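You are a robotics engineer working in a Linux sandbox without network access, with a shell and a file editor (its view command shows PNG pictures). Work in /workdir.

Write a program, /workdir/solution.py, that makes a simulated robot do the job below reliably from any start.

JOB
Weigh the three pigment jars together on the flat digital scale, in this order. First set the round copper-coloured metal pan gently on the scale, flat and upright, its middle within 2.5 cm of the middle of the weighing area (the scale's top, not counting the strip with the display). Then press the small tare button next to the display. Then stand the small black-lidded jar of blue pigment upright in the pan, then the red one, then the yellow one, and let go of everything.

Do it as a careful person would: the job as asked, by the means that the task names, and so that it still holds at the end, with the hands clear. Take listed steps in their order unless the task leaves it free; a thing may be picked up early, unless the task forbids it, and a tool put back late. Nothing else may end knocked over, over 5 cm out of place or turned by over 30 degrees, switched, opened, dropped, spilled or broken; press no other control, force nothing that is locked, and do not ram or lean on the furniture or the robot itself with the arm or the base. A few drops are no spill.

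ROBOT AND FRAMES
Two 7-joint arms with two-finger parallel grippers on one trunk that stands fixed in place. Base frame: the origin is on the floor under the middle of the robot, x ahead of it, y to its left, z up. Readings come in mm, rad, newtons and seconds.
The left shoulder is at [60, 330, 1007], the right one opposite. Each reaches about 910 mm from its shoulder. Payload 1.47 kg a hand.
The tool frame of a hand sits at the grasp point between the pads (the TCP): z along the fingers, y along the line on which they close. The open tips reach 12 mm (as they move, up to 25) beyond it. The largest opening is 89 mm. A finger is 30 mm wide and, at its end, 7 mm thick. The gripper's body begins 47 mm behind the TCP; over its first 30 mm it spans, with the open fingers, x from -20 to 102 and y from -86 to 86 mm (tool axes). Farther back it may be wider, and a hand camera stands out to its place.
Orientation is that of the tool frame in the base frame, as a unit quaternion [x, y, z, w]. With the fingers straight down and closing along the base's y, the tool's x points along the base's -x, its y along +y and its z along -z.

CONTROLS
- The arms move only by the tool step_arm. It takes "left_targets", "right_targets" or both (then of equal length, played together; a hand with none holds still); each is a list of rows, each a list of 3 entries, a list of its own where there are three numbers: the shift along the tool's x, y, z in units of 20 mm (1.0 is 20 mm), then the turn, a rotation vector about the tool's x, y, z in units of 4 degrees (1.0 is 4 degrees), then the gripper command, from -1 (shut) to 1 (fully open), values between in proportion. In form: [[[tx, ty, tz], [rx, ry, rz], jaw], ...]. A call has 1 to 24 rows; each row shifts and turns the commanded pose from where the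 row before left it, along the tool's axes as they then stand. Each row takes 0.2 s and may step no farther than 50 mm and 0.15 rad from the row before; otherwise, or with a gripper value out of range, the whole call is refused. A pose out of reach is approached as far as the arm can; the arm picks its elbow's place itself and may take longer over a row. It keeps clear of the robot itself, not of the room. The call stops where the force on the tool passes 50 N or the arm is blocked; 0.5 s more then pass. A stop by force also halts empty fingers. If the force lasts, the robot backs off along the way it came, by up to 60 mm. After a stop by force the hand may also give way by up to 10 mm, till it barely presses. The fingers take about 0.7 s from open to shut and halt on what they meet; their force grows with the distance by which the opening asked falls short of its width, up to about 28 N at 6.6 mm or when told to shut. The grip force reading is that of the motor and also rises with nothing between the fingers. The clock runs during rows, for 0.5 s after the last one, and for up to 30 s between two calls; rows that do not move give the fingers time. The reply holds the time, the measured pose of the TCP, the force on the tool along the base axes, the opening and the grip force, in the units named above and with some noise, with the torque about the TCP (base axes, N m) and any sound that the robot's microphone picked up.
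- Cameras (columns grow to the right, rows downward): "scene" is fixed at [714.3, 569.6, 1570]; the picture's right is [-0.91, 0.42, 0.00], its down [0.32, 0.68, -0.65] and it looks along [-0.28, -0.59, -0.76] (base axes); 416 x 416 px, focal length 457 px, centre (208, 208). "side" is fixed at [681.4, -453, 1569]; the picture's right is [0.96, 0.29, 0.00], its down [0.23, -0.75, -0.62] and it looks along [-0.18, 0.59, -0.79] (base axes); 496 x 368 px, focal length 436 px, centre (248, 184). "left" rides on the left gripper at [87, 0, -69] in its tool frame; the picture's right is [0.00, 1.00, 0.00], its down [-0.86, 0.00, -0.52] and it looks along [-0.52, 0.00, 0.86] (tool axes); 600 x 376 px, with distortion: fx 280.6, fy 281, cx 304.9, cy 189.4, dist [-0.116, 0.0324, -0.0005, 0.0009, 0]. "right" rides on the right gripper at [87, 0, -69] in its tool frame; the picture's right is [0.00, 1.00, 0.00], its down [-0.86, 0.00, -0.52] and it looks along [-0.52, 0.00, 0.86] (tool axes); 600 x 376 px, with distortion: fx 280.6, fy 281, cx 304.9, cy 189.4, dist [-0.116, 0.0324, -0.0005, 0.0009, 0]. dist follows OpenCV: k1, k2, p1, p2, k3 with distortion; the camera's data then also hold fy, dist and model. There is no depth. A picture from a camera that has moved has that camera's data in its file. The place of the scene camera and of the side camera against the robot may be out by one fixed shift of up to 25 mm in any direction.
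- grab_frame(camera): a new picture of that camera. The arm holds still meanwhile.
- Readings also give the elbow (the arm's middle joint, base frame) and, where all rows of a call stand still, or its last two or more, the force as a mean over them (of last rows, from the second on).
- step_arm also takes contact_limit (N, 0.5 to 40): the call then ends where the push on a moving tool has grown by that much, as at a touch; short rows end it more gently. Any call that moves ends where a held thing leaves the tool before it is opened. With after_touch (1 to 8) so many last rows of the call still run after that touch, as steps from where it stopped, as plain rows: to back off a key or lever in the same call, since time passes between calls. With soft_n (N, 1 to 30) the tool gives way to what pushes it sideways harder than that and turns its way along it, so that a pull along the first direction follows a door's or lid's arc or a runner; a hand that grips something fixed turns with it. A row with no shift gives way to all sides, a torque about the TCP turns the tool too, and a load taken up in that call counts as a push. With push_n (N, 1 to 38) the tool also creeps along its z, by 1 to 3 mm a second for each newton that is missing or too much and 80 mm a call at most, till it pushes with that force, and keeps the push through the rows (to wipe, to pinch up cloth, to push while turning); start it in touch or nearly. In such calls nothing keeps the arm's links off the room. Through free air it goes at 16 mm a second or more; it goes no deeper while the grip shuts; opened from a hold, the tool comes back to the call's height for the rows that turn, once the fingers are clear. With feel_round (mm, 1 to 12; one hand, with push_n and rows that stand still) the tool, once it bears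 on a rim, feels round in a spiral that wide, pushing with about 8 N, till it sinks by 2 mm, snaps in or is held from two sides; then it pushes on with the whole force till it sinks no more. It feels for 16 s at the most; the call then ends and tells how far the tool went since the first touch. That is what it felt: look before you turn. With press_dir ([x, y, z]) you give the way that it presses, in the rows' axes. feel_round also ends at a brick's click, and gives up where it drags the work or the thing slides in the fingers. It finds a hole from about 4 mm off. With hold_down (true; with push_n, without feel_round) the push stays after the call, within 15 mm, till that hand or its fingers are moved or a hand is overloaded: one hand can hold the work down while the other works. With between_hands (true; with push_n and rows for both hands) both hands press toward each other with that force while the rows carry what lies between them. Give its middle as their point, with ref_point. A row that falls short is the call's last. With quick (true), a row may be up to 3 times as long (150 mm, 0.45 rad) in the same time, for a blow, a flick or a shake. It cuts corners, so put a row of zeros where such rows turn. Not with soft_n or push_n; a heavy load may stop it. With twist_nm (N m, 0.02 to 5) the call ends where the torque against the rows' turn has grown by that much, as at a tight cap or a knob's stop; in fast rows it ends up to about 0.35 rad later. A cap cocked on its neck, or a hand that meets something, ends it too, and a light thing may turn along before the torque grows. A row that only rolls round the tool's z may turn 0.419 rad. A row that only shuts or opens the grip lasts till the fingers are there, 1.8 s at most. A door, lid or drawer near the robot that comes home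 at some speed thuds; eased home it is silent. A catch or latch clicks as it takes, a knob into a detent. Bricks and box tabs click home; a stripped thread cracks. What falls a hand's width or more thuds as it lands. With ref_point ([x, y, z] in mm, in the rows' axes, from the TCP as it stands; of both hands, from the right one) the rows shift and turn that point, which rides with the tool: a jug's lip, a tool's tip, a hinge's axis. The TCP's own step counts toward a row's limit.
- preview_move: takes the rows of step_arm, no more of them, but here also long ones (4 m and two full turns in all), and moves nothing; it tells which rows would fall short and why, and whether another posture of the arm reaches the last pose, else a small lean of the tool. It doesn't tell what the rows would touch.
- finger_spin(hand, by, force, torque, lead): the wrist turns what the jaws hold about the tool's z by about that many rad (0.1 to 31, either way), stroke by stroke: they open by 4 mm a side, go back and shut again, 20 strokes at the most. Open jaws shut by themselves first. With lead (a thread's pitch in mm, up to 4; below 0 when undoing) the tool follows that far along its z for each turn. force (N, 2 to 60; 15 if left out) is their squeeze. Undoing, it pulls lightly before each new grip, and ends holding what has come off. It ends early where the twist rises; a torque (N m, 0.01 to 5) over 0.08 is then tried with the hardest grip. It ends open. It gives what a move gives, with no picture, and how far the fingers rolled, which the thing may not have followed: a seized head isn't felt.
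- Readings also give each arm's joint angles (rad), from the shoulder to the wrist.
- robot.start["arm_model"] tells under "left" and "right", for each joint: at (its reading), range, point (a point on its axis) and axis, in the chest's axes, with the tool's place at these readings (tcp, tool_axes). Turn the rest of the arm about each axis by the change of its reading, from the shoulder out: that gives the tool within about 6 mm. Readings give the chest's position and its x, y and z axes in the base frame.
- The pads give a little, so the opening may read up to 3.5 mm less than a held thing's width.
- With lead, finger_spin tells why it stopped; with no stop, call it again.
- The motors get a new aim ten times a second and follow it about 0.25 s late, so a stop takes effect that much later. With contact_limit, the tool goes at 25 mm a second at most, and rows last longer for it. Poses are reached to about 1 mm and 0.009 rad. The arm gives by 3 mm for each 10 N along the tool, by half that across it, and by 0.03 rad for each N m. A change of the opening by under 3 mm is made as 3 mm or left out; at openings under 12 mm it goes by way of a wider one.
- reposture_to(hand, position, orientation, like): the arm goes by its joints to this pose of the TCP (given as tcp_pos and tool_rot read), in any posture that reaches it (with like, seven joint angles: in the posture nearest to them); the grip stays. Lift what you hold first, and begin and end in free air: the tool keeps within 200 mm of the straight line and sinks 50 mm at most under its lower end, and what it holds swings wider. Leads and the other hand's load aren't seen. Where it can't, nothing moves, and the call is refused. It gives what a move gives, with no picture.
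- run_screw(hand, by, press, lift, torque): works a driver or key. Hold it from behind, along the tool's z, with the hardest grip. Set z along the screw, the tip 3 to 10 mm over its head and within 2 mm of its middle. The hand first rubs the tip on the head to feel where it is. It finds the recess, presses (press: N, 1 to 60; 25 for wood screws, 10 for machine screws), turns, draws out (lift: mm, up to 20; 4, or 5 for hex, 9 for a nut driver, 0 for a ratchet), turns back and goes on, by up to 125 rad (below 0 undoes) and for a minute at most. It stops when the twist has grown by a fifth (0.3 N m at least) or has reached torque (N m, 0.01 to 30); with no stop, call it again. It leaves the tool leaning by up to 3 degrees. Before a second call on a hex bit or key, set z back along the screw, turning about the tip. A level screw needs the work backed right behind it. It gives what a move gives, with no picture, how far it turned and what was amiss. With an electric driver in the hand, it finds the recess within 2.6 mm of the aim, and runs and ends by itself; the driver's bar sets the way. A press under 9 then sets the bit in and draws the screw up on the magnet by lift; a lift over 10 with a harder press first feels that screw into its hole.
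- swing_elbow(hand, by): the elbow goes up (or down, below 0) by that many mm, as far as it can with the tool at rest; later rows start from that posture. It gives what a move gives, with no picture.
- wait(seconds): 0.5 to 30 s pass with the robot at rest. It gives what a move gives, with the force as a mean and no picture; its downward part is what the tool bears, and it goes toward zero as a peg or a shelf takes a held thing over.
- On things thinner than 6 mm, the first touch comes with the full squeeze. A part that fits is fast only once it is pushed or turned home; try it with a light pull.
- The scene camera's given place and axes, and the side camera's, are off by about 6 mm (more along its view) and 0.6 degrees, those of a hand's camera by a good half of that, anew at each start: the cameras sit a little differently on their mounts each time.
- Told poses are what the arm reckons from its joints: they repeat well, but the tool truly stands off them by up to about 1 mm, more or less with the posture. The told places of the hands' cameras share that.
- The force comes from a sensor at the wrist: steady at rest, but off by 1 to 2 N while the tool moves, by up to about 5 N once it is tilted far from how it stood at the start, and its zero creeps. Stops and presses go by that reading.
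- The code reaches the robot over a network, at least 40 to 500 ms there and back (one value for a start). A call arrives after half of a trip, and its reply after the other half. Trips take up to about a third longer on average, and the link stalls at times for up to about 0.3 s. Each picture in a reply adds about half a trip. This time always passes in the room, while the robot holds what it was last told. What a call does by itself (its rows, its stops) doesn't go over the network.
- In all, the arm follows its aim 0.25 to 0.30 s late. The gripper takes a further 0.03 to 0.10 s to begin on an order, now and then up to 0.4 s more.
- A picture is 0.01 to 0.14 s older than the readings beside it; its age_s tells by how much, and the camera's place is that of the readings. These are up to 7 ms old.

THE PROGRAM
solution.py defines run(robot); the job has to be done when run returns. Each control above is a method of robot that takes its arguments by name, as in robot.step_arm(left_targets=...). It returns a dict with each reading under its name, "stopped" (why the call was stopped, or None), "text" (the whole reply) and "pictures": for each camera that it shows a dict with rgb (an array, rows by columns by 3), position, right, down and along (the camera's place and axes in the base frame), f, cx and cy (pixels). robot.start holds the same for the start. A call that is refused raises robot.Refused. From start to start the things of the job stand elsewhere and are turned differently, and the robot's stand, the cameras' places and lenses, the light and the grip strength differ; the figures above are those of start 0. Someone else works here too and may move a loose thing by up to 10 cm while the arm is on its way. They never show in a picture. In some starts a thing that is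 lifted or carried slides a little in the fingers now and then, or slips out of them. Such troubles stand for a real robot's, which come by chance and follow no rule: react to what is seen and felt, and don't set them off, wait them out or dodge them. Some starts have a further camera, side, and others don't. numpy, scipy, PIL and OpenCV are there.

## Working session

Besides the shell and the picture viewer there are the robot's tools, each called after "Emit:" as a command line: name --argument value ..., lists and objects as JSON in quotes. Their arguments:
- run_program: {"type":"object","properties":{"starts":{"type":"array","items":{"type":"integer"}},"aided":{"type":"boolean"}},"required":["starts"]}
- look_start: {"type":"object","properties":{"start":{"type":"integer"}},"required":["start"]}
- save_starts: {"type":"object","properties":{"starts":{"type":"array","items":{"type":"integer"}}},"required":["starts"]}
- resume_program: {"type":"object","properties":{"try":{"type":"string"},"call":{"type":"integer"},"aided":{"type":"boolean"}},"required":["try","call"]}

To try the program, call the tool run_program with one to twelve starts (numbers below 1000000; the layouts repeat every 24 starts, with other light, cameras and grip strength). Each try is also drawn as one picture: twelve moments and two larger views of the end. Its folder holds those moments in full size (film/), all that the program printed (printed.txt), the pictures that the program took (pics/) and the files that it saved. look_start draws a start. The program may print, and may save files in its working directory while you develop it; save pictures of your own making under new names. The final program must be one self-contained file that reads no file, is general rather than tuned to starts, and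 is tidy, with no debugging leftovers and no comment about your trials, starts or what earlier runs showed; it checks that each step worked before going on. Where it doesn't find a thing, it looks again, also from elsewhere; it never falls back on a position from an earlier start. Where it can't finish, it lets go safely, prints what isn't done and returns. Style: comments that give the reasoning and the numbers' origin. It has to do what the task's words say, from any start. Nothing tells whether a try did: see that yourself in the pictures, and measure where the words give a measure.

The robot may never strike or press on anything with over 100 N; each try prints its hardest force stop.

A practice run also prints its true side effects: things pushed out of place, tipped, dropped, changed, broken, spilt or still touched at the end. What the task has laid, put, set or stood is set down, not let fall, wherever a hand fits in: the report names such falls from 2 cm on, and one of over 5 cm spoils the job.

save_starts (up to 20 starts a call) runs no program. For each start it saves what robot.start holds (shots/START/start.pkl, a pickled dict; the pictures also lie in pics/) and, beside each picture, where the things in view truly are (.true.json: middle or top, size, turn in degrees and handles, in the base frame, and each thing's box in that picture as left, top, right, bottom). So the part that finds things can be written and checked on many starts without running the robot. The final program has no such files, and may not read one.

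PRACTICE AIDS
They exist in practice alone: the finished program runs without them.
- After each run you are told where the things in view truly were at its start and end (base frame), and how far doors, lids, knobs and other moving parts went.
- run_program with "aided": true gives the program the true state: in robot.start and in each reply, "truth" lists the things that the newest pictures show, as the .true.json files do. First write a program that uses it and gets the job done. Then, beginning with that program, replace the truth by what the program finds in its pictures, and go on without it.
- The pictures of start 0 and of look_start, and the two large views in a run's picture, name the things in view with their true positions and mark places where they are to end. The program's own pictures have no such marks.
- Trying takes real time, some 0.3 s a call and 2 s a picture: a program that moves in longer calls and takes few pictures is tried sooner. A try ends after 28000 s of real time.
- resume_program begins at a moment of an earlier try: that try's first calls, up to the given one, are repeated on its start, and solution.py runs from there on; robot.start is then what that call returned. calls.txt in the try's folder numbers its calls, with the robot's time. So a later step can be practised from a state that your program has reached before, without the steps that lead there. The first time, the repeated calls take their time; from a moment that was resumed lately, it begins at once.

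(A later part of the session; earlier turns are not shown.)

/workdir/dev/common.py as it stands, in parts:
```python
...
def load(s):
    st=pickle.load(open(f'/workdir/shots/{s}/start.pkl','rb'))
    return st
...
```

Emit:
run_program --starts '[124,125,126,127,128,129,130,131,132,133,134,135]' --aided false

```text
start 124: the program ran to its end; ended at 264 s after 140 calls; force stops 0; side effects: none; picture: runs/021_start124/film.png
truly, at the start (base frame, mm): warmer pan middle [364.0, -225.0, 810.0], turned 106.0 degrees; kitchen scale pan top [668.0, -224.0, 798.0], turned -90.0 degrees; kitchen scale tare button middle [564.0, -279.0, 799.0], slid to -0.0 (shut 0.0, open 2.0); pigment jar middle [456.0, -16.0, 816.0], turned 71.0 degrees; warmer pan top [364.0, -225.0, 786.0], turned 106.0 degrees; pigment jar middle [660.0, -61.0, 816.0], turned 121.0 degrees; pigment jar middle [700.0, 187.0, 816.0], turned -66.0 degrees; flat brush middle [359.0, 106.0, 892.0], turned -69.0 degrees; round brush middle [368.0, 115.0, 887.0], turned -68.0 degrees; flat brush middle [346.0, 111.0, 878.0], turned -71.0 degrees; brush tin middle [350.0, 131.0, 842.0], turned 90.0 degrees; mixing bowl middle [450.0, -494.0, 806.0], turned 90.0 degrees; kitchen scale middle [650.0, -224.0, 789.0], turned -90.0 degrees
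truly, at the end (base frame, mm): warmer pan middle [669.0, -226.0, 828.0], turned 85.0 degrees; kitchen scale pan top [668.0, -224.0, 798.0], turned -90.0 degrees; kitchen scale tare button middle [564.0, -279.0, 799.0], slid to -0.0 (shut 0.0, open 2.0); pigment jar middle [711.0, -219.0, 840.0], turned 1.0 degrees; warmer pan top [669.0, -226.0, 804.0], turned 85.0 degrees; pigment jar middle [655.0, -261.0, 840.0], turned 120.0 degrees; pigment jar middle [646.0, -193.0, 840.0], turned -65.0 degrees; mixing bowl middle [450.0, -494.0, 806.0], turned 90.0 degrees; paint tube middle [681.0, -564.0, 792.0], turned -177.0 degrees; round brush middle [368.0, 115.0, 887.0], turned -68.0 degrees
truly, parts that move: kitchen scale tare button slides from 0 (shut) to 2 (open) mm: -0 at the start, -0 to 2 on the way, -0 at the end
All done.

start 125: the program ran to its end; ended at 300 s after 145 calls; force stops 0; side effects: none; picture: runs/021_start125/film.png
truly, at the start (base frame, mm): warmer pan middle [377.0, -144.0, 810.0], turned 16.0 degrees; kitchen scale pan top [712.0, -150.0, 798.0], turned -90.0 degrees; kitchen scale tare button middle [608.0, -205.0, 799.0], slid to -0.0 (shut 0.0, open 2.0); pigment jar middle [690.0, 125.0, 816.0], turned -174.0 degrees; warmer pan top [377.0, -144.0, 786.0], turned 16.0 degrees; pigment jar middle [811.0, 73.0, 816.0], turned 110.0 degrees; pigment jar middle [687.0, 267.0, 816.0], turned 166.0 degrees; flat brush middle [403.0, 180.0, 892.0], turned -69.0 degrees; round brush middle [412.0, 189.0, 887.0], turned -68.0 degrees; flat brush middle [390.0, 185.0, 878.0], turned -71.0 degrees; brush tin middle [394.0, 205.0, 842.0], turned 90.0 degrees; mixing bowl middle [494.0, -420.0, 806.0],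 turned 90.0 degrees
truly, at the end (base frame, mm): warmer pan middle [711.0, -151.0, 828.0], turned -4.0 degrees; kitchen scale pan top [712.0, -150.0, 798.0], turned -90.0 degrees; kitchen scale tare button middle [608.0, -205.0, 799.0], slid to -0.0 (shut 0.0, open 2.0); pigment jar middle [701.0, -191.0, 840.0], turned -159.0 degrees; warmer pan top [711.0, -151.0, 804.0], turned -4.0 degrees; pigment jar middle [683.0, -122.0, 840.0], turned 110.0 degrees; pigment jar middle [752.0, -143.0, 840.0], turned 171.0 degrees; mixing bowl middle [494.0, -420.0, 806.0], turned 90.0 degrees; round brush middle [412.0, 189.0, 887.0], turned -68.0 degrees; flat brush middle [403.0, 180.0, 892.0], turned -69.0 degrees; flat brush middle [390.0, 185.0, 878.0], turned -71.0 degrees; brush tin middle [394.0, 205.0, 842.0], turned 90.0 degrees
truly, parts that move: kitchen scale tare button slides from 0 (shut) to 2 (open) mm: -0 at the start, -0 to 2 on the way, -0 at the end
All done.

start 126: the program ran to its end; ended at 279 s after 136 calls; force stops 0; side effects: none; picture: runs/021_start126/film.png
truly, at the start (base frame, mm): warmer pan middle [295.0, -53.0, 810.0], turned 95.0 degrees; kitchen scale pan top [668.0, -188.0, 798.0], turned -90.0 degrees; kitchen scale tare button middle [564.0, -243.0, 799.0], slid to -0.0 (shut 0.0, open 2.0); pigment jar middle [365.0, -223.0, 816.0], turned -95.0 degrees; warmer pan top [295.0, -53.0, 786.0], turned 95.0 degrees; pigment jar middle [599.0, 205.0, 816.0], turned 139.0 degrees; pigment jar middle [441.0, 29.0, 816.0], turned 2.0 degrees; flat brush middle [359.0, 142.0, 892.0], turned -69.0 degrees; round brush middle [367.0, 151.0, 887.0], turned -68.0 degrees; flat brush middle [346.0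, 147.0, 878.0], turned -71.0 degrees; brush tin middle [350.0, 167.0, 842.0], turned 90.0 degrees; mixing bowl middle [450.0, -458.0, 806.0], turned 90.0 degrees; kitchen scale middle [650.0, -188.0, 789.0], turned -90.0 degrees
truly, at the end (base frame, mm): warmer pan middle [673.0, -185.0, 828.0], turned 85.0 degrees; kitchen scale pan top [668.0, -188.0, 798.0], turned -90.0 degrees; kitchen scale tare button middle [564.0, -243.0, 799.0], slid to -0.0 (shut 0.0, open 2.0); pigment jar middle [661.0, -223.0, 840.0], turned -95.0 degrees; warmer pan top [673.0, -185.0, 804.0], turned 85.0 degrees; pigment jar middle [645.0, -154.0, 840.0], turned 159.0 degrees; pigment jar middle [708.0, -176.0, 840.0], turned -66.0 degrees; mixing bowl middle [450.0, -458.0, 806.0], turned 90.0 degrees; round brush middle [367.0, 151.0, 887.0], turned -68.0 degrees; flat brush middle [359.0, 142.0, 892.0], turned -69.0 degrees; flat brush middle [346.0, 147.0, 878.0], turned -71.0 degrees; paint tube middle [681.0, -528.0, 792.0], turned -177.0 degrees; brush tin middle [350.0, 167.0, 842.0], turned 90.0 degrees
truly, parts that move: kitchen scale tare button slides from 0 (shut) to 2 (open) mm: -0 at the start, -0 to 2 on the way, -0 at the end
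All done.

start 127: the program ran to its end; ended at 253 s after 127 calls; force stops 0; side effects: none; picture: runs/021_start127/film.png
truly, at the start (base frame, mm): warmer pan middle [408.0, 1.0, 810.0], turned -67.0 degrees; kitchen scale pan top [668.0, 34.0, 798.0], turned -90.0 degrees; kitchen scale tare button middle [564.0, -21.0, 799.0], slid to -0.0 (shut 0.0, open 2.0); pigment jar middle [638.0, 171.0, 816.0], turned -6.0 degrees; warmer pan top [408.0, 1.0, 786.0], turned -67.0 degrees; pigment jar middle [552.0, 310.0, 816.0], turned 114.0 degrees; pigment jar middle [350.0, 197.0, 816.0], turned -92.0 degrees; flat brush middle [359.0, 364.0, 892.0], turned -69.0 degrees; round brush middle [367.0, 373.0, 887.0], turned -68.0 degrees; flat brush middle [346.0, 369.0, 878.0], turned -71.0 degrees; brush tin middle [350.0, 389.0, 842.0], turned 90.0 degrees; mixing bowl middle [450.0, -236.0, 806.0], turned 90.0 degrees; kitchen scale middle [650.0, 34.0, 789.0], turned -90.0 degrees
truly, at the end (base frame, mm): warmer pan middle [668.0, 32.0, 828.0], turned -70.0 degrees; kitchen scale pan top [668.0, 34.0, 798.0], turned -90.0 degrees; kitchen scale tare button middle [564.0, -21.0, 799.0], slid to -0.0 (shut 0.0, open 2.0); pigment jar middle [665.0, 71.0, 840.0], turned -16.0 degrees; warmer pan top [668.0, 32.0, 804.0], turned -70.0 degrees; pigment jar middle [636.0, 11.0, 840.0], turned 114.0 degrees; pigment jar middle [705.0, 13.0, 840.0], turned 119.0 degrees; flat brush middle [359.0, 364.0, 892.0], turned -69.0 degrees; round brush middle [367.0, 373.0, 887.0], turned -68.0 degrees; flat brush middle [346.0, 369.0, 878.0], turned -71.0 degrees; brush tin middle [350.0, 389.0, 842.0], turned 90.0 degrees; mixing bowl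 middle [450.0, -236.0, 806.0], turned 90.0 degrees; paint tube middle [686.0, -376.0, 792.0], turned 177.0 degrees
truly, parts that move: kitchen scale tare button slides from 0 (shut) to 2 (open) mm: -0 at the start, -0 to 2 on the way, -0 at the end
All done.

start 128: the program ran to its end; ended at 352 s after 175 calls; force stops 0; side effects: none; picture: runs/021_start128/film.png
truly, at the start (base frame, mm): warmer pan middle [339.0, -174.0, 810.0], turned 168.0 degrees; kitchen scale pan top [668.0, -108.0, 798.0], turned -90.0 degrees; kitchen scale tare button middle [564.0, -163.0, 799.0], slid to -0.0 (shut 0.0, open 2.0); pigment jar middle [636.0, 154.0, 816.0], turned -99.0 degrees; warmer pan top [339.0, -174.0, 786.0], turned 168.0 degrees; pigment jar middle [654.0, 305.0, 816.0], turned -117.0 degrees; pigment jar middle [564.0, 255.0, 816.0], turned -76.0 degrees; flat brush middle [359.0, 222.0, 892.0], turned -69.0 degrees; round brush middle [368.0, 231.0, 887.0], turned -68.0 degrees; flat brush middle [346.0, 227.0, 878.0], turned -71.0 degrees; brush tin middle [350.0, 247.0, 842.0], turned 90.0 degrees; mixing bowl middle [450.0, -378.0, 806.0], turned 90.0 degrees; kitchen scale middle [650.0, -108.0, 789.0], turned -90.0 degrees
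truly, at the end (base frame, mm): warmer pan middle [670.0, -110.0, 828.0], turned 144.0 degrees; kitchen scale pan top [668.0, -108.0, 798.0], turned -90.0 degrees; kitchen scale tare button middle [564.0, -163.0, 799.0], slid to -0.0 (shut 0.0, open 2.0); pigment jar middle [710.0, -97.0, 840.0], turned -152.0 degrees; warmer pan top [670.0, -110.0, 804.0], turned 144.0 degrees; pigment jar middle [640.0, -84.0, 840.0], turned -144.0 degrees; pigment jar middle [661.0, -150.0, 840.0], turned -75.0 degrees; round brush middle [368.0, 231.0, 887.0], turned -68.0 degrees; mixing bowl middle [450.0, -378.0, 806.0], turned 90.0 degrees; flat brush middle [359.0, 222.0, 892.0], turned -69.0 degrees; flat brush middle [346.0, 227.0, 878.0], turned -71.0 degrees; brush tin middle [350.0, 247.0, 842.0], turned 90.0 degrees; paint tube middle [681.0, -448.0, 792.0], turned -177.0 degrees; paint tube middle [686.0, -518.0, 792.0], turned 177.0 degrees
truly, parts that move: kitchen scale tare button slides from 0 (shut) to 2 (open) mm: -0 at the start, -0 to 2 on the way, -0 at the end
While standing the blue jar in the pan: the right hand ended 138 mm off its aim (stopped in row 10 (right hand): the held thing left the tool; the commanded pose is now the measured one).
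All done.

start 129: the program ran to its end; ended at 358 s after 161 calls; force stops 0; side effects: none; picture: runs/021_start129/film.png
truly, at the start (base frame, mm): warmer pan middle [291.0, -107.0, 810.0], turned -91.0 degrees; kitchen scale pan top [668.0, -41.0, 798.0], turned -90.0 degrees; kitchen scale tare button middle [564.0, -96.0, 799.0], slid to -0.0 (shut 0.0, open 2.0); pigment jar middle [508.0, 117.0, 816.0], turned 3.0 degrees; warmer pan top [291.0, -107.0, 786.0], turned -91.0 degrees; pigment jar middle [748.0, 202.0, 816.0], turned -68.0 degrees; pigment jar middle [641.0, 112.0, 816.0], turned -137.0 degrees; flat brush middle [359.0, 289.0, 892.0], turned -69.0 degrees; round brush middle [367.0, 298.0, 887.0], turned -68.0 degrees; flat brush middle [346.0, 294.0, 878.0], turned -71.0 degrees; brush tin middle [350.0, 314.0, 842.0], turned 90.0 degrees; mixing bowl middle [450.0, -311.0, 806.0], turned 90.0 degrees; kitchen scale middle [650.0, -41.0, 789.0], turned -90.0 degrees
truly, at the end (base frame, mm): warmer pan middle [670.0, -43.0, 828.0], turned -125.0 degrees; kitchen scale pan top [668.0, -41.0, 798.0], turned -90.0 degrees; kitchen scale tare button middle [564.0, -96.0, 799.0], slid to -0.0 (shut 0.0, open 2.0); pigment jar middle [667.0, -81.0, 840.0], turned 4.0 degrees; warmer pan top [670.0, -43.0, 804.0], turned -125.0 degrees; pigment jar middle [637.0, -18.0, 840.0], turned -73.0 degrees; pigment jar middle [707.0, -26.0, 840.0], turned -178.0 degrees; round brush middle [367.0, 298.0, 887.0], turned -68.0 degrees; flat brush middle [359.0, 289.0, 892.0], turned -69.0 degrees; flat brush middle [346.0, 294.0, 878.0], turned -71.0 degrees; brush tin middle [350.0, 314.0, 842.0], turned 90.0 degrees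; mixing bowl middle [450.0, -311.0, 806.0], turned 90.0 degrees; paint tube middle [686.0, -451.0, 792.0], turned 177.0 degrees; paint tube middle [681.0, -381.0, 792.0], turned -177.0 degrees
truly, parts that move: kitchen scale tare button slides from 0 (shut) to 2 (open) mm: -0 at the start, -0 to 2 on the way, -0 at the end
While setting the pan on the scale: the right hand ended 4 mm off its aim (stopped in row 2 (right hand): the held thing left the tool; the commanded pose is now the measured one).
All done.

start 130: the program ran to its end; ended at 329 s after 146 calls; force stops 0; side effects: none; picture: runs/021_start130/film.png
truly, at the start (base frame, mm): warmer pan middle [350.0, -225.0, 810.0], turned 110.0 degrees; kitchen scale pan top [685.0, -250.0, 798.0], turned -90.0 degrees; kitchen scale tare button middle [581.0, -305.0, 799.0], slid to -0.0 (shut 0.0, open 2.0); pigment jar middle [459.0, -28.0, 816.0], turned -156.0 degrees; warmer pan top [350.0, -225.0, 786.0], turned 110.0 degrees; pigment jar middle [738.0, 131.0, 816.0], turned -11.0 degrees; pigment jar middle [605.0, -54.0, 816.0], turned -63.0 degrees; flat brush middle [376.0, 80.0, 892.0], turned -69.0 degrees; round brush middle [385.0, 89.0, 887.0], turned -68.0 degrees; flat brush middle [363.0, 85.0, 878.0], turned -71.0 degrees; brush tin middle [367.0, 105.0, 842.0], turned 90.0 degrees; mixing bowl middle [467.0, -520.0, 806.0], turned 90.0 degrees; kitchen scale middle [667.0, -250.0, 789.0], turned -90.0 degrees
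truly, at the end (base frame, mm): warmer pan middle [683.0, -249.0, 828.0], turned 105.0 degrees; kitchen scale pan top [685.0, -250.0, 798.0], turned -90.0 degrees; kitchen scale tare button middle [581.0, -305.0, 799.0], slid to -0.0 (shut 0.0, open 2.0); pigment jar middle [723.0, -243.0, 840.0], turned 123.0 degrees; warmer pan top [683.0, -249.0, 804.0], turned 105.0 degrees; pigment jar middle [668.0, -286.0, 840.0], turned -35.0 degrees; pigment jar middle [659.0, -216.0, 840.0], turned -64.0 degrees; mixing bowl middle [467.0, -520.0, 806.0], turned 90.0 degrees
truly, parts that move: kitchen scale tare button slides from 0 (shut) to 2 (open) mm: -0 at the start, -0 to 2 on the way, -0 at the end
All done.

start 131: the program ran to its end; ended at 326 s after 170 calls; force stops 0; side effects: none; picture: runs/021_start131/film.png
truly, at the start (base frame, mm): warmer pan middle [324.0, -99.0, 810.0], turned -48.0 degrees; kitchen scale pan top [668.0, -205.0, 798.0], turned -90.0 degrees; kitchen scale tare button middle [564.0, -260.0, 799.0], slid to -0.0 (shut 0.0, open 2.0); pigment jar middle [544.0, -10.0, 816.0], turned -53.0 degrees; warmer pan top [324.0, -99.0, 786.0], turned -48.0 degrees; pigment jar middle [532.0, 227.0, 816.0], turned 117.0 degrees; pigment jar middle [691.0, 142.0, 816.0], turned -7.0 degrees; flat brush middle [359.0, 125.0, 892.0], turned -69.0 degrees; round brush middle [368.0, 134.0, 887.0], turned -68.0 degrees; flat brush middle [346.0, 130.0, 878.0], turned -71.0 degrees; brush tin middle [350.0, 150.0, 842.0], turned 90.0 degrees; kitchen scale middle [650.0, -205.0, 789.0], turned -90.0 degrees; mixing bowl middle [450.0, -475.0, 806.0], turned 90.0 degrees
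truly, at the end (base frame, mm): warmer pan middle [664.0, -204.0, 828.0], turned -48.0 degrees; kitchen scale pan top [668.0, -205.0, 798.0], turned -90.0 degrees; kitchen scale tare button middle [564.0, -260.0, 799.0], slid to -0.0 (shut 0.0, open 2.0); pigment jar middle [707.0, -196.0, 840.0], turned -53.0 degrees; warmer pan top [664.0, -204.0, 804.0], turned -48.0 degrees; pigment jar middle [652.0, -243.0, 840.0], turned 116.0 degrees; pigment jar middle [636.0, -172.0, 840.0], turned -107.0 degrees; mixing bowl middle [450.0, -475.0, 806.0], turned 90.0 degrees; round brush middle [368.0, 134.0, 887.0], turned -68.0 degrees; flat brush middle [359.0, 125.0, 892.0], turned -69.0 degrees; paint tube middle [681.0, -545.0, 792.0], turned -177.0 degrees; flat brush middle [346.0, 130.0, 878.0], turned -71.0 degrees
truly, parts that move: kitchen scale tare button slides from 0 (shut) to 2 (open) mm: -0 at the start, -0 to 2 on the way, -0 at the end
While setting the pan on the scale: the pan is not where it was expected.
All done.

start 132: the program ran to its end; ended at 332 s after 144 calls; force stops 0; side effects: none; picture: runs/021_start132/film.png
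truly, at the start (base frame, mm): warmer pan middle [438.0, -142.0, 810.0], turned 49.0 degrees; kitchen scale pan top [740.0, -150.0, 798.0], turned -90.0 degrees; kitchen scale tare button middle [636.0, -205.0, 799.0], slid to -0.0 (shut 0.0, open 2.0); pigment jar middle [340.0, 72.0, 816.0], turned 19.0 degrees; warmer pan top [438.0, -142.0, 786.0], turned 49.0 degrees; pigment jar middle [576.0, 233.0, 816.0], turned 122.0 degrees; pigment jar middle [679.0, 46.0, 816.0], turned -62.0 degrees; flat brush middle [431.0, 180.0, 892.0], turned -69.0 degrees; round brush middle [439.0, 189.0, 887.0], turned -68.0 degrees; flat brush middle [418.0, 185.0, 878.0], turned -71.0 degrees; brush tin middle [422.0, 205.0, 842.0], turned 90.0 degrees; mixing bowl middle [522.0, -420.0, 806.0], turned 90.0 degrees; kitchen scale middle [722.0, -150.0, 789.0], turned -90.0 degrees
truly, at the end (base frame, mm): warmer pan middle [742.0, -151.0, 828.0], turned 50.0 degrees; kitchen scale pan top [740.0, -150.0, 798.0], turned -90.0 degrees; kitchen scale tare button middle [636.0, -205.0, 799.0], slid to -0.0 (shut 0.0, open 2.0); pigment jar middle [782.0, -141.0, 840.0], turned 25.0 degrees; warmer pan top [742.0, -151.0, 804.0], turned 50.0 degrees; pigment jar middle [732.0, -190.0, 840.0], turned 93.0 degrees; pigment jar middle [713.0, -121.0, 840.0], turned -115.0 degrees; mixing bowl middle [522.0, -420.0, 806.0], turned 90.0 degrees; round brush middle [439.0, 189.0, 887.0], turned -68.0 degrees; flat brush middle [431.0, 180.0, 892.0], turned -69.0 degrees; flat brush middle [418.0, 185.0, 878.0], turned -71.0 degrees; brush tin middle [422.0, 205.0, 842.0], turned 90.0 degrees
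truly, parts that move: kitchen scale tare button slides from 0 (shut) to 2 (open) mm: -0 at the start, -0 to 2 on the way, -0 at the end
All done.

start 133: the program ran to its end; ended at 367 s after 199 calls; force stops 0; side effects: none; picture: runs/021_start133/film.png
truly, at the start (base frame, mm): warmer pan middle [295.0, 33.0, 810.0], turned 6.0 degrees; kitchen scale pan top [668.0, -14.0, 798.0], turned -90.0 degrees; kitchen scale tare button middle [564.0, -69.0, 799.0], slid to -0.0 (shut 0.0, open 2.0); pigment jar middle [479.0, 189.0, 816.0], turned 25.0 degrees; warmer pan top [295.0, 33.0, 786.0], turned 6.0 degrees; pigment jar middle [668.0, 179.0, 816.0], turned 81.0 degrees; pigment jar middle [568.0, 135.0, 816.0], turned -86.0 degrees; flat brush middle [359.0, 316.0, 892.0], turned -69.0 degrees; round brush middle [368.0, 325.0, 887.0], turned -68.0 degrees; flat brush middle [346.0, 321.0, 878.0], turned -71.0 degrees; brush tin middle [350.0, 341.0, 842.0], turned 90.0 degrees; mixing bowl middle [450.0, -284.0, 806.0], turned 90.0 degrees; kitchen scale middle [650.0, -14.0, 789.0], turned -90.0 degrees
truly, at the end (base frame, mm): warmer pan middle [668.0, -13.0, 828.0], turned 36.0 degrees; kitchen scale pan top [668.0, -14.0, 798.0], turned -90.0 degrees; kitchen scale tare button middle [564.0, -69.0, 799.0], slid to -0.0 (shut 0.0, open 2.0); pigment jar middle [666.0, -52.0, 840.0], turned 15.0 degrees; warmer pan top [668.0, -13.0, 804.0], turned 36.0 degrees; pigment jar middle [635.0, 9.0, 840.0], turned 81.0 degrees; pigment jar middle [705.0, 6.0, 840.0], turned -77.0 degrees; round brush middle [368.0, 325.0, 887.0], turned -68.0 degrees; flat brush middle [359.0, 316.0, 892.0], turned -69.0 degrees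; flat brush middle [346.0, 321.0, 878.0], turned -71.0 degrees; brush tin middle [350.0, 341.0, 842.0], turned 90.0 degrees; mixing bowl middle [450.0, -284.0, 806.0], turned 90.0 degrees; paint tube middle [686.0, -424.0, 792.0], turned 177.0 degrees
truly, parts that move: kitchen scale tare button slides from 0 (shut) to 2 (open) mm: -0 at the start, -0 to 2 on the way, -0 at the end
While setting the pan on the scale: the pan has slid in the fingers.
While setting the pan on the scale: the pan has slid in the fingers.
All done.

start 134: the program ran to its end; ended at 291 s after 130 calls; force stops 0; side effects: none; picture: runs/021_start134/film.png
truly, at the start (base frame, mm): warmer pan middle [337.0, -175.0, 810.0], turned 8.0 degrees; kitchen scale pan top [711.0, -150.0, 798.0], turned -90.0 degrees; kitchen scale tare button middle [607.0, -205.0, 799.0], slid to -0.0 (shut 0.0, open 2.0); pigment jar middle [316.0, 88.0, 816.0], turned 68.0 degrees; warmer pan top [337.0, -175.0, 786.0], turned 8.0 degrees; pigment jar middle [695.0, 19.0, 816.0], turned -47.0 degrees; pigment jar middle [578.0, 236.0, 816.0], turned 180.0 degrees; flat brush middle [402.0, 180.0, 892.0], turned -69.0 degrees; round brush middle [410.0, 189.0, 887.0], turned -68.0 degrees; flat brush middle [389.0, 185.0, 878.0], turned -71.0 degrees; brush tin middle [393.0, 205.0, 842.0], turned 90.0 degrees; mixing bowl middle [493.0, -420.0, 806.0], turned 90.0 degrees; kitchen scale middle [693.0, -150.0, 789.0], turned -90.0 degrees
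truly, at the end (base frame, mm): warmer pan middle [712.0, -153.0, 828.0], turned -33.0 degrees; kitchen scale pan top [711.0, -150.0, 798.0], turned -90.0 degrees; kitchen scale tare button middle [607.0, -205.0, 799.0], slid to -0.0 (shut 0.0, open 2.0); pigment jar middle [702.0, -191.0, 840.0], turned -13.0 degrees; warmer pan top [712.0, -153.0, 804.0], turned -33.0 degrees; pigment jar middle [753.0, -142.0, 840.0], turned -86.0 degrees; pigment jar middle [687.0, -120.0, 840.0], turned -170.0 degrees; mixing bowl middle [493.0, -420.0, 806.0], turned 90.0 degrees; round brush middle [410.0, 189.0, 887.0], turned -68.0 degrees; flat brush middle [402.0, 180.0, 892.0], turned -69.0 degrees; flat brush middle [389.0, 185.0, 878.0], turned -71.0 degrees; brush tin middle [393.0, 205.0, 842.0], turned 90.0 degrees
truly, parts that move: kitchen scale tare button slides from 0 (shut) to 2 (open) mm: -0 at the start, -0 to 2 on the way, -0 at the end
All done.

start 135: the program ran to its end; ended at 280 s after 130 calls; force stops 0; side effects: none; picture: runs/021_start135/film.png
truly, at the start (base frame, mm): warmer pan middle [308.0, -205.0, 810.0], turned -22.0 degrees; kitchen scale pan top [668.0, -180.0, 798.0], turned -90.0 degrees; kitchen scale tare button middle [564.0, -235.0, 799.0], slid to -0.0 (shut 0.0, open 2.0); pigment jar middle [597.0, 91.0, 816.0], turned -66.0 degrees; warmer pan top [308.0, -205.0, 786.0], turned -22.0 degrees; pigment jar middle [622.0, 6.0, 816.0], turned -166.0 degrees; pigment jar middle [565.0, 194.0, 816.0], turned -46.0 degrees; flat brush middle [359.0, 150.0, 892.0], turned -69.0 degrees; round brush middle [367.0, 159.0, 887.0], turned -68.0 degrees; flat brush middle [346.0, 155.0, 878.0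], turned -71.0 degrees; brush tin middle [350.0, 175.0, 842.0], turned 90.0 degrees; mixing bowl middle [450.0, -450.0, 806.0], turned 90.0 degrees; kitchen scale middle [650.0, -180.0, 789.0], turned -90.0 degrees
truly, at the end (base frame, mm): warmer pan middle [667.0, -179.0, 828.0], turned -5.0 degrees; kitchen scale pan top [668.0, -180.0, 798.0], turned -90.0 degrees; kitchen scale tare button middle [564.0, -235.0, 799.0], slid to -0.0 (shut 0.0, open 2.0); pigment jar middle [706.0, -169.0, 840.0], turned -126.0 degrees; warmer pan top [667.0, -179.0, 804.0], turned -5.0 degrees; pigment jar middle [656.0, -215.0, 840.0], turned -165.0 degrees; pigment jar middle [639.0, -147.0, 840.0], turned 14.0 degrees; mixing bowl middle [450.0, -450.0, 806.0], turned 90.0 degrees; round brush middle [367.0, 159.0, 887.0], turned -68.0 degrees; flat brush middle [359.0, 150.0, 892.0], turned -69.0 degrees; flat brush middle [346.0, 155.0, 878.0], turned -71.0 degrees; paint tube middle [681.0, -520.0, 792.0], turned -177.0 degrees; brush tin middle [350.0, 175.0, 842.0], turned 90.0 degrees
truly, parts that move: kitchen scale tare button slides from 0 (shut) to 2 (open) mm: -0 at the start, -0 to 2 on the way, -0 at the end
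All done.
```

View /workdir/runs/021_start128/film.png

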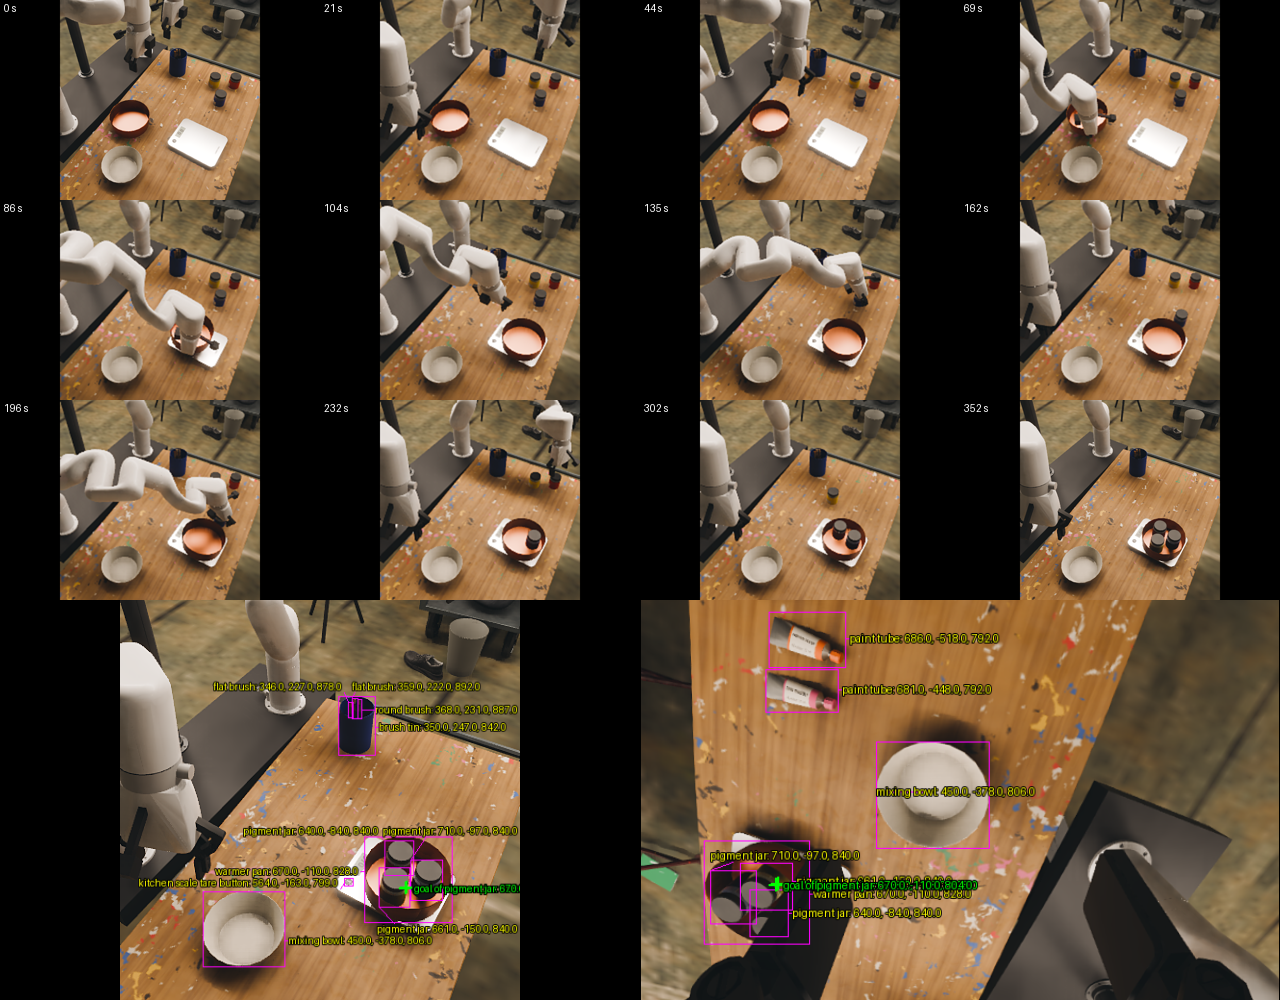

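```bash
cd /workdir/runs; ls 021_start128 021_start128/pics | head -80; cat 021_start128/calls.txt | sed -n 1,200p | cut -c1-170 | awk 'NR>60 && NR<125'
```

```text
021_start128:
calls.txt
film
film.png
pics
printed.txt
solution.py

021_start128/pics:
000_left.json
000_left.png
000_right.json
000_right.png
000_scene.json
000_scene.png
000_side.json
000_side.png
009_left.json
009_left.png
011_left.json
011_left.png
014_left.json
014_left.png
016_left.json
016_left.png
019_left.json
019_left.png
021_right.json
021_right.png
024_right.json
024_right.png
026_right.json
026_right.png
029_right.json
029_right.png
031_right.json
031_right.png
035_right.json
035_right.png
038_right.json
038_right.png
062_right.json
062_right.png
070_right.json
070_right.png
074_right.json
074_right.png
085_right.json
085_right.png
089_right.json
089_right.png
092_right.json
092_right.png
102_left.json
102_left.png
104_left.json
104_left.png
106_left.json
106_left.png
109_left.json
109_left.png
111_left.json
111_left.png
114_right.json
114_right.png
117_right.json
117_right.png
119_right.json
119_right.png
121_right.json
121_right.png
123_right.json
123_right.png
127_right.json
127_right.png
129_right.json
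129_right.png
137_right.json
137_right.png
144_right.json
61 112.3 s step_arm
62 114.8 s step_arm
63 116.3 s step_arm
64 118.8 s step_arm
65 120.7 s step_arm
66 124.1 s step_arm
67 124.3 s grab_frame
68 127.6 s step_arm
69 131.2 s step_arm
70 131.3 s grab_frame
71 135.2 s step_arm
72 135.3 s grab_frame
73 136.6 s wait
74 138.1 s step_arm
75 140.0 s step_arm
76 141.2 s wait
77 144.2 s step_arm
78 149.3 s step_arm
79 153.0 s step_arm
80 153.2 s grab_frame
81 155.2 s step_arm
82 155.3 s grab_frame
83 157.9 s step_arm
84 158.1 s grab_frame
85 161.5 s step_arm
86 161.7 s grab_frame
87 163.9 s step_arm
88 164.0 s grab_frame
89 166.0 s step_arm
90 169.6 s step_arm
91 169.7 s grab_frame
92 171.7 s step_arm
93 171.9 s grab_frame
94 174.5 s step_arm
95 174.7 s grab_frame
96 178.0 s step_arm
97 178.2 s grab_frame
98 180.4 s step_arm
99 180.6 s grab_frame
100 186.6 s step_arm
101 192.1 s step_arm
102 192.3 s grab_frame
103 196.3 s step_arm
104 196.5 s grab_frame
105 197.8 s wait
106 199.8 s step_arm
107 201.7 s step_arm
108 202.9 s wait
109 206.9 s step_arm
110 207.1 s grab_frame
111 208.3 s step_arm
112 213.4 s step_arm
113 216.2 s step_arm
114 217.5 s step_arm
115 219.8 s step_arm
116 219.9 s grab_frame
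117 226.5 s step_arm
118 227.6 s step_arm
119 232.0 s step_arm
120 232.2 s grab_frame
121 236.0 s step_arm
122 236.2 s grab_frame
123 237.5 s wait
124 239.5 s step_arm
```

```bash
cd /workdir/dev; cat > order.py <<'E'
# per try: hand-camera pictures taken just above the pan after a release (jar order), and the two display looks
import sys,glob,json,numpy as np,cv2,re
rows=[]
for d in sorted(glob.glob('/workdir/runs/'+sys.argv[1])):
    pics=[]
    for f in sorted(glob.glob(d+'/pics/*_left.json')+glob.glob(d+'/pics/*_right.json')):
        j=json.load(open(f)); pics.append((f[:-5]+'.png',np.array(j['position']),np.array(j['along'])))
    # grasp close-ups: camera lower than 935 (at a jar) ; display looks: camera at 1058 +-4
    g=[p for p in pics if p[1][2]<955 and p[1][2]>850 and abs(p[1][2]-891)>3]
    t=[p for p in pics if abs(p[1][2]-1058)<3 and p[2][2]<-0.93 and p[2][2]>-0.98]
    tiles=[]
    for p in t[1:2]+t[-1:]:
        im=cv2.imread(p[0]); tiles.append(cv2.resize(im[80:260,170:430],(190,130)))
    for p in g[:7]:
        im=cv2.imread(p[0]); tiles.append(cv2.resize(im[120:376,170:430],(130,130)))
    r=np.hstack(tiles); r=np.pad(r,((0,2),(0,max(0,1300-r.shape[1])),(0,0)))[:,:1300]
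    r=np.ascontiguousarray(r); cv2.putText(r,d[-3:],(3,14),0,0.5,(0,255,0),1); rows.append(r)
cv2.imwrite('a.png',np.vstack(rows))
E
python3 order.py '021_*'
```

```text
(no output)
```

View /workdir/dev/a.png

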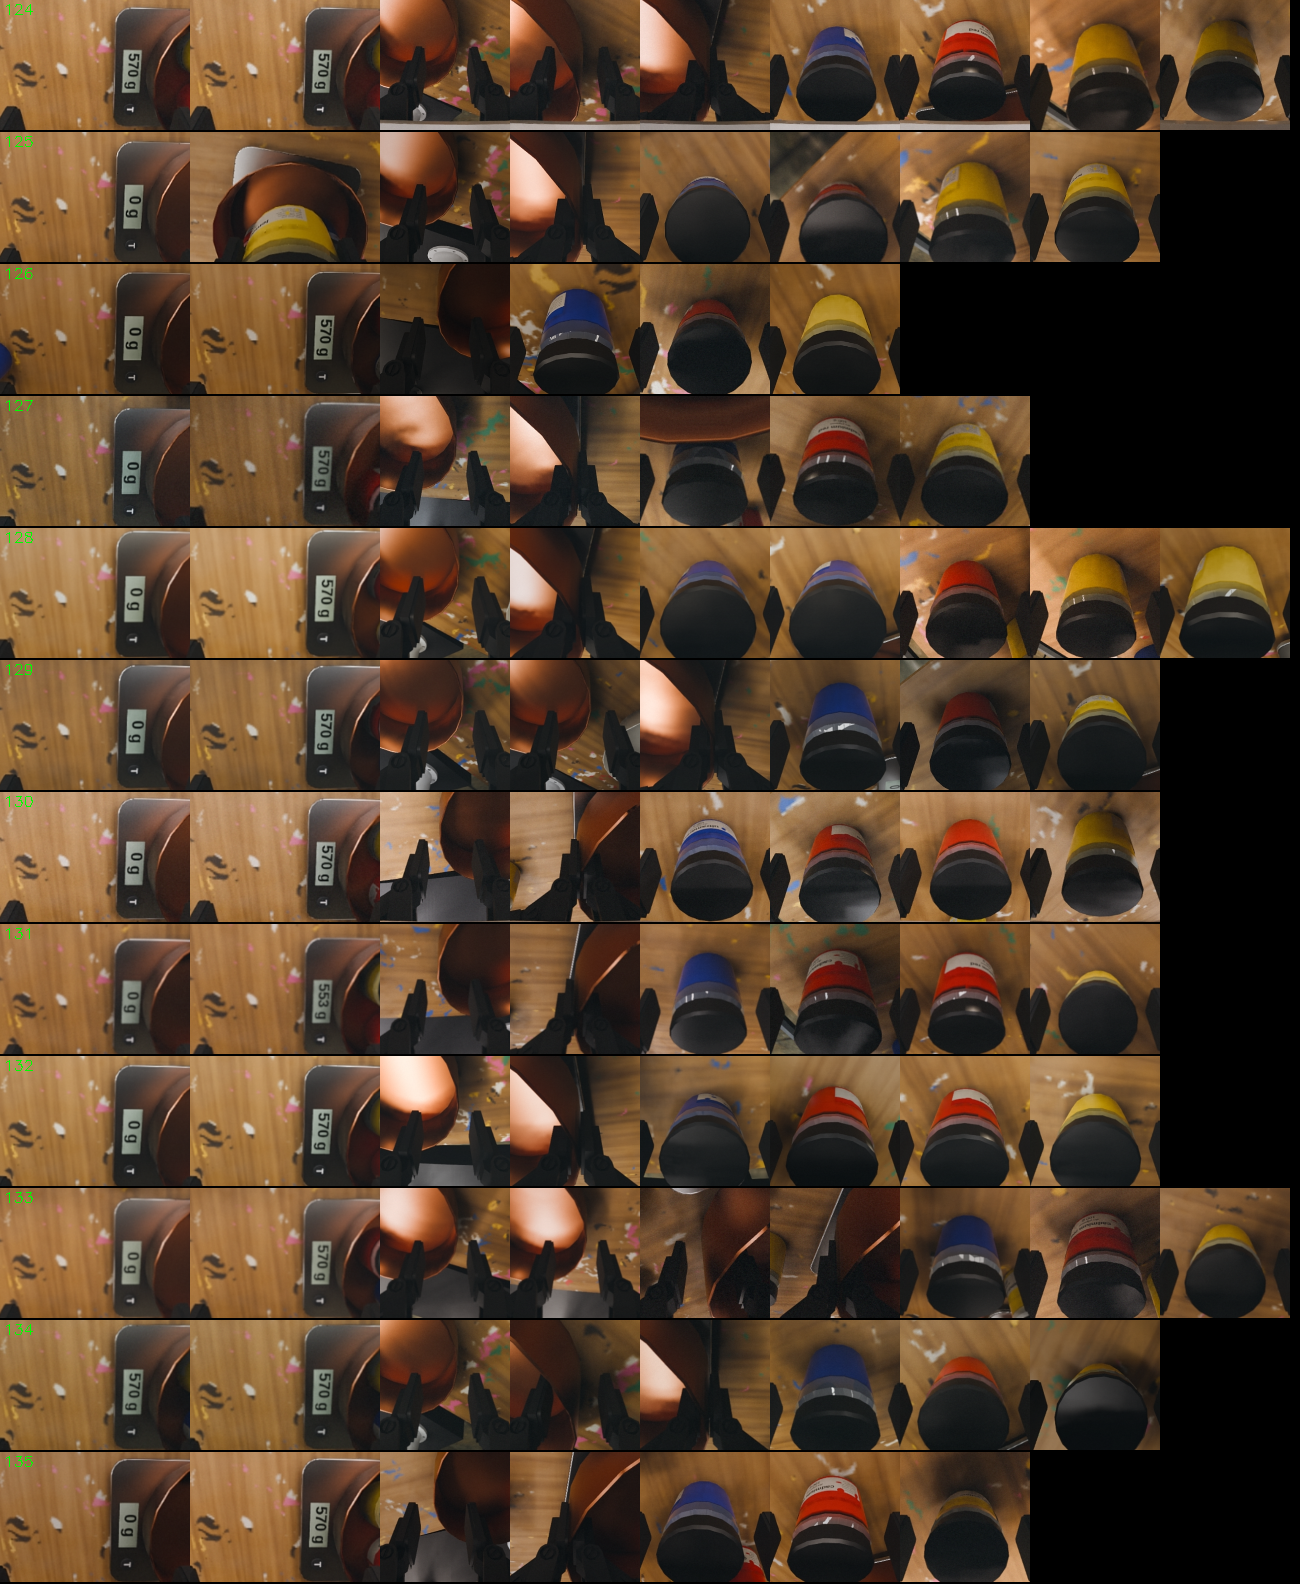

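```bash
cd /workdir/dev; python3 - <<'E'
import glob,json,numpy as np,cv2
d='/workdir/runs/021_start131'
fs=sorted(glob.glob(d+'/pics/*_left.json')+glob.glob(d+'/pics/*_right.json'))
out=[]
for f in fs:
    j=json.load(open(f)); p=np.array(j['position'])
    if p[0]>450 and p[1]<-60 and p[2]<1100: out.append(f); print(f[-14:],p.round(),np.round(j['along'],2))
ims=[cv2.imread(f[:-5]+'.png') for f in out]
for im,f in zip(ims,out): cv2.putText(im,f[-14:-5],(5,20),0,0.7,(0,255,0),2)
while len(ims)%3: ims.append(ims[0]*0)
cv2.imwrite('a.png',np.vstack([np.hstack(ims[i:i+3]) for i in range(0,len(ims),3)]))
E
```

```text
093_right.json [737. -96. 932.] [-0.49 -0.19 -0.85]
101_right.json [734. -99. 967.] [-0.51 -0.18 -0.84]
104_right.json [ 518. -136. 1056.] [ 0.   -0.27 -0.96]
115_right.json [ 518. -135. 1057.] [ 0.   -0.28 -0.96]
128_right.json [ 791. -183. 1035.] [-0.51 -0.09 -0.86]
135_right.json [ 789. -182.  988.] [-0.5  -0.09 -0.86]
170_right.json [ 680. -162. 1032.] [-0.17 -0.49 -0.86]
177_right.json [ 680. -162.  987.] [-0.17 -0.49 -0.86]
190_right.json [ 662. -205. 1065.] [-0.01  0.01 -1.  ]
197_right.json [ 660. -203. 1022.] [-0.02  0.02 -1.  ]
200_right.json [ 519. -136. 1057.] [-0.   -0.27 -0.96]
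```

View /workdir/dev/a.png

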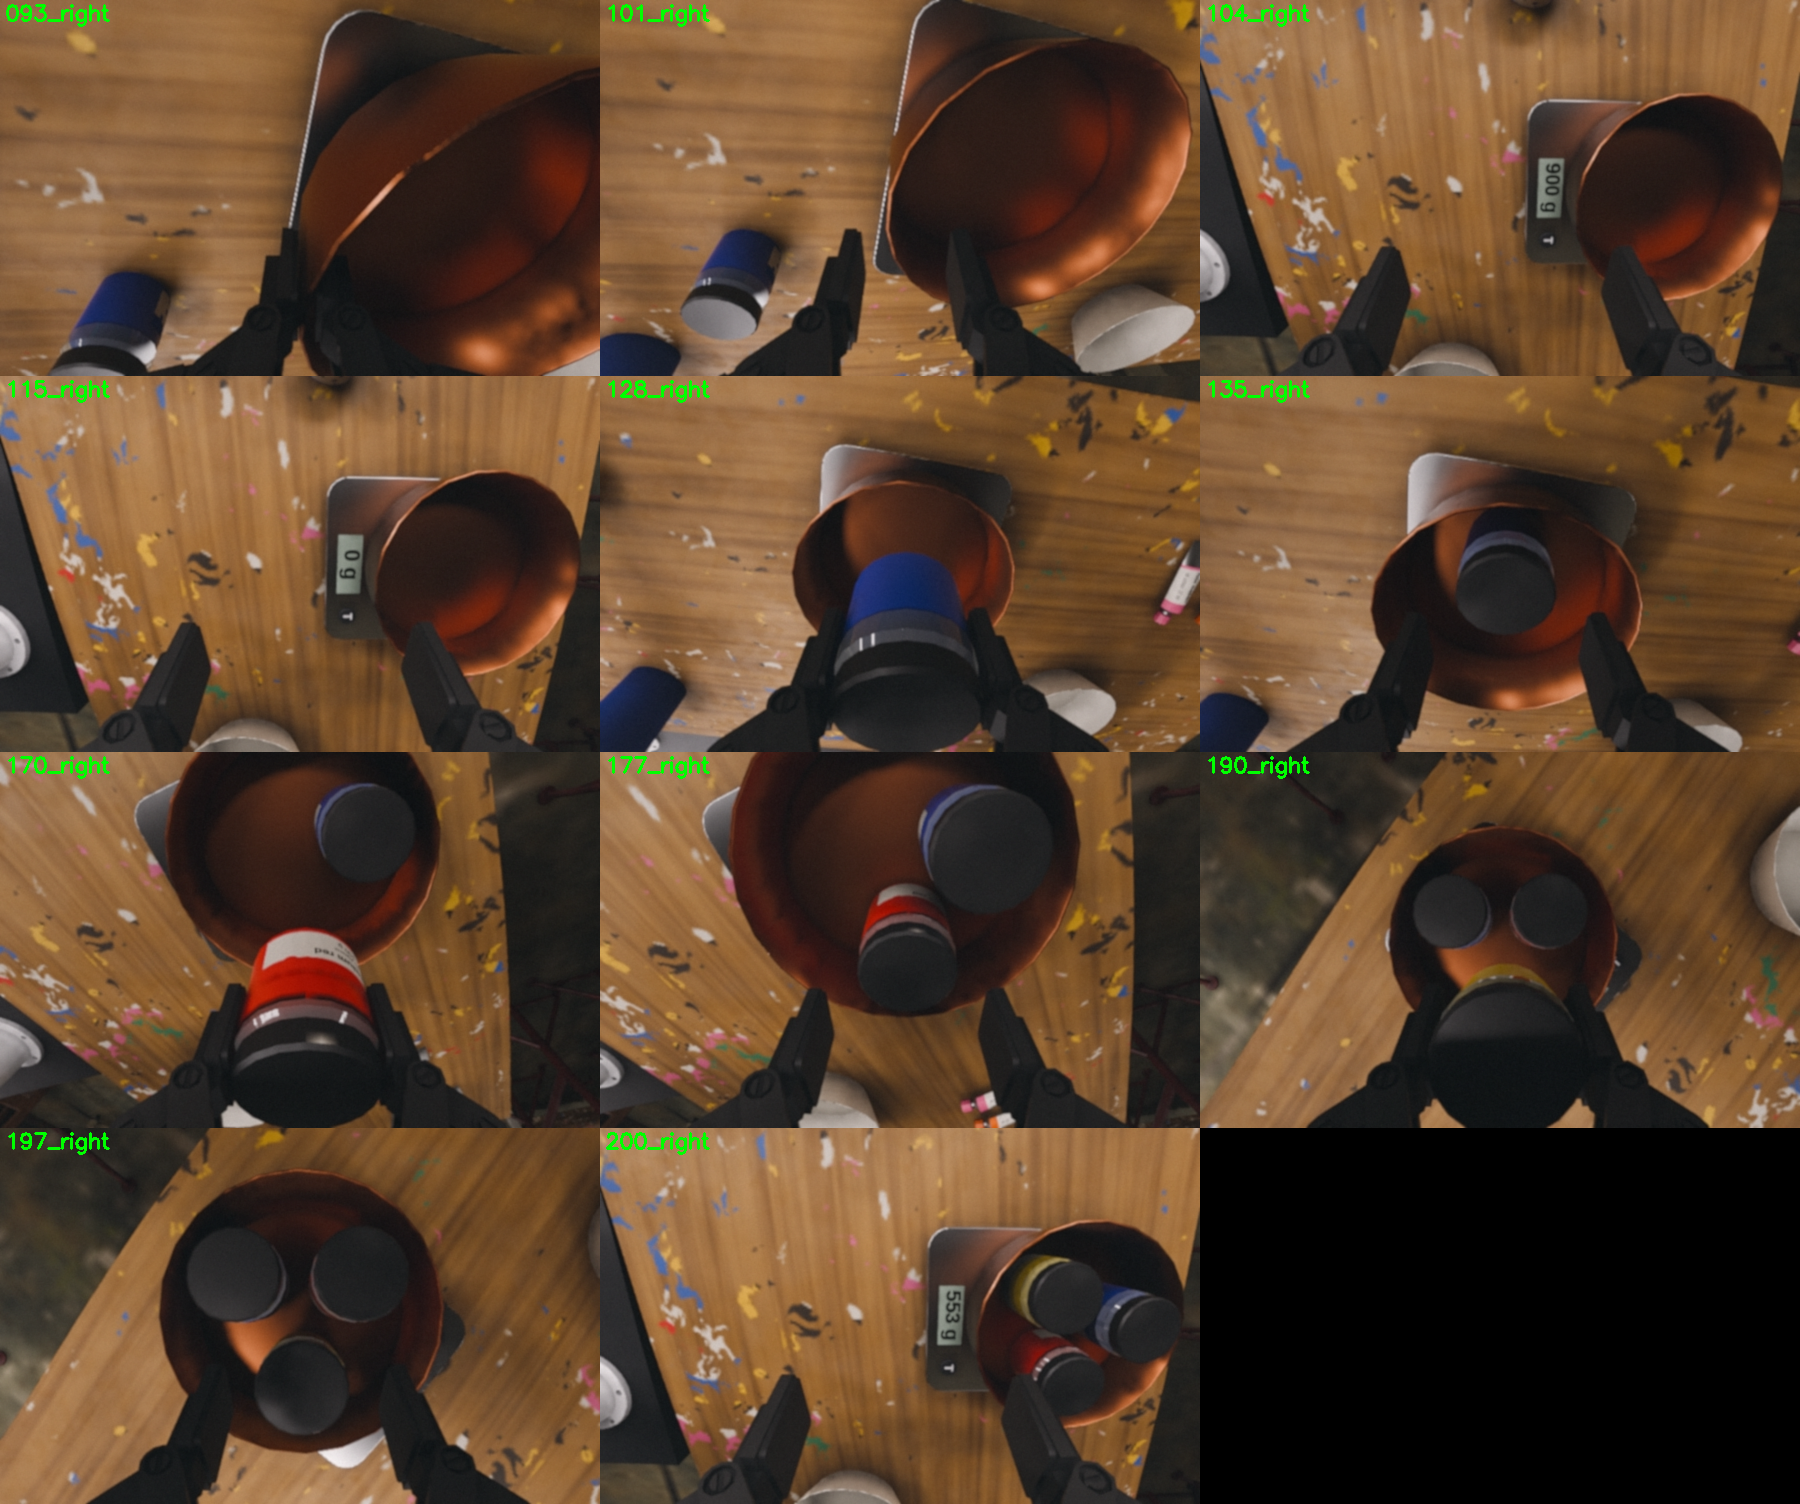

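```bash
cd /workdir/dev; ls -la ../runs/021_start131/film; python3 - <<'E'
import glob,json,numpy as np,cv2
tiles=[]
for d in sorted(glob.glob('/workdir/runs/01[0-9]_*')+glob.glob('/workdir/runs/02[01]_*')):
    fs=sorted(glob.glob(d+'/pics/*_left.json')+glob.glob(d+'/pics/*_right.json'))
    if not fs: continue
    f=fs[-1]; j=json.load(open(f))
    if abs(j['position'][2]-1057)>6: continue
    im=cv2.imread(f[:-5]+'.png')
    c=im[130:260,305:385] if j['along'][1]<0 else im[130:260,215:295][::-1,::-1]
    c=np.ascontiguousarray(np.rot90(c)); c=cv2.resize(c,(162,100)); cv2.putText(c,d[-14:].replace('start','').split('/')[-1],(2,95),0,0.45,(0,255,0),1); tiles.append(c)
while len(tiles)%9: tiles.append(tiles[0]*0)
cv2.imwrite('a.png',np.vstack([np.hstack(tiles[i:i+9]) for i in range(0,len(tiles),9)]))
E
```

```text
total 2580
drwxr-xr-x 2 agent agent   4096 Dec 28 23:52 .
drwxr-xr-x 4 agent agent   4096 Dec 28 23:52 ..
-rw-r--r-- 1 agent agent 244496 Jan  1  1970 00_0s.png
-rw-r--r-- 1 agent agent 209328 Jan  1  1970 01_21s.png
-rw-r--r-- 1 agent agent 211401 Jan  1  1970 02_42s.png
-rw-r--r-- 1 agent agent 214101 Jan  1  1970 03_68s.png
-rw-r--r-- 1 agent agent 211399 Jan  1  1970 04_88s.png
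-rw-r--r-- 1 agent agent 210313 Jan  1  1970 05_111s.png
-rw-r--r-- 1 agent agent 212916 Jan  1  1970 06_140s.png
-rw-r--r-- 1 agent agent 211028 Jan  1  1970 07_170s.png
-rw-r--r-- 1 agent agent 213585 Jan  1  1970 08_209s.png
-rw-r--r-- 1 agent agent 211686 Jan  1  1970 09_247s.png
-rw-r--r-- 1 agent agent 210315 Jan  1  1970 10_292s.png
-rw-r--r-- 1 agent agent 246166 Jan  1  1970 11_326s.png
```

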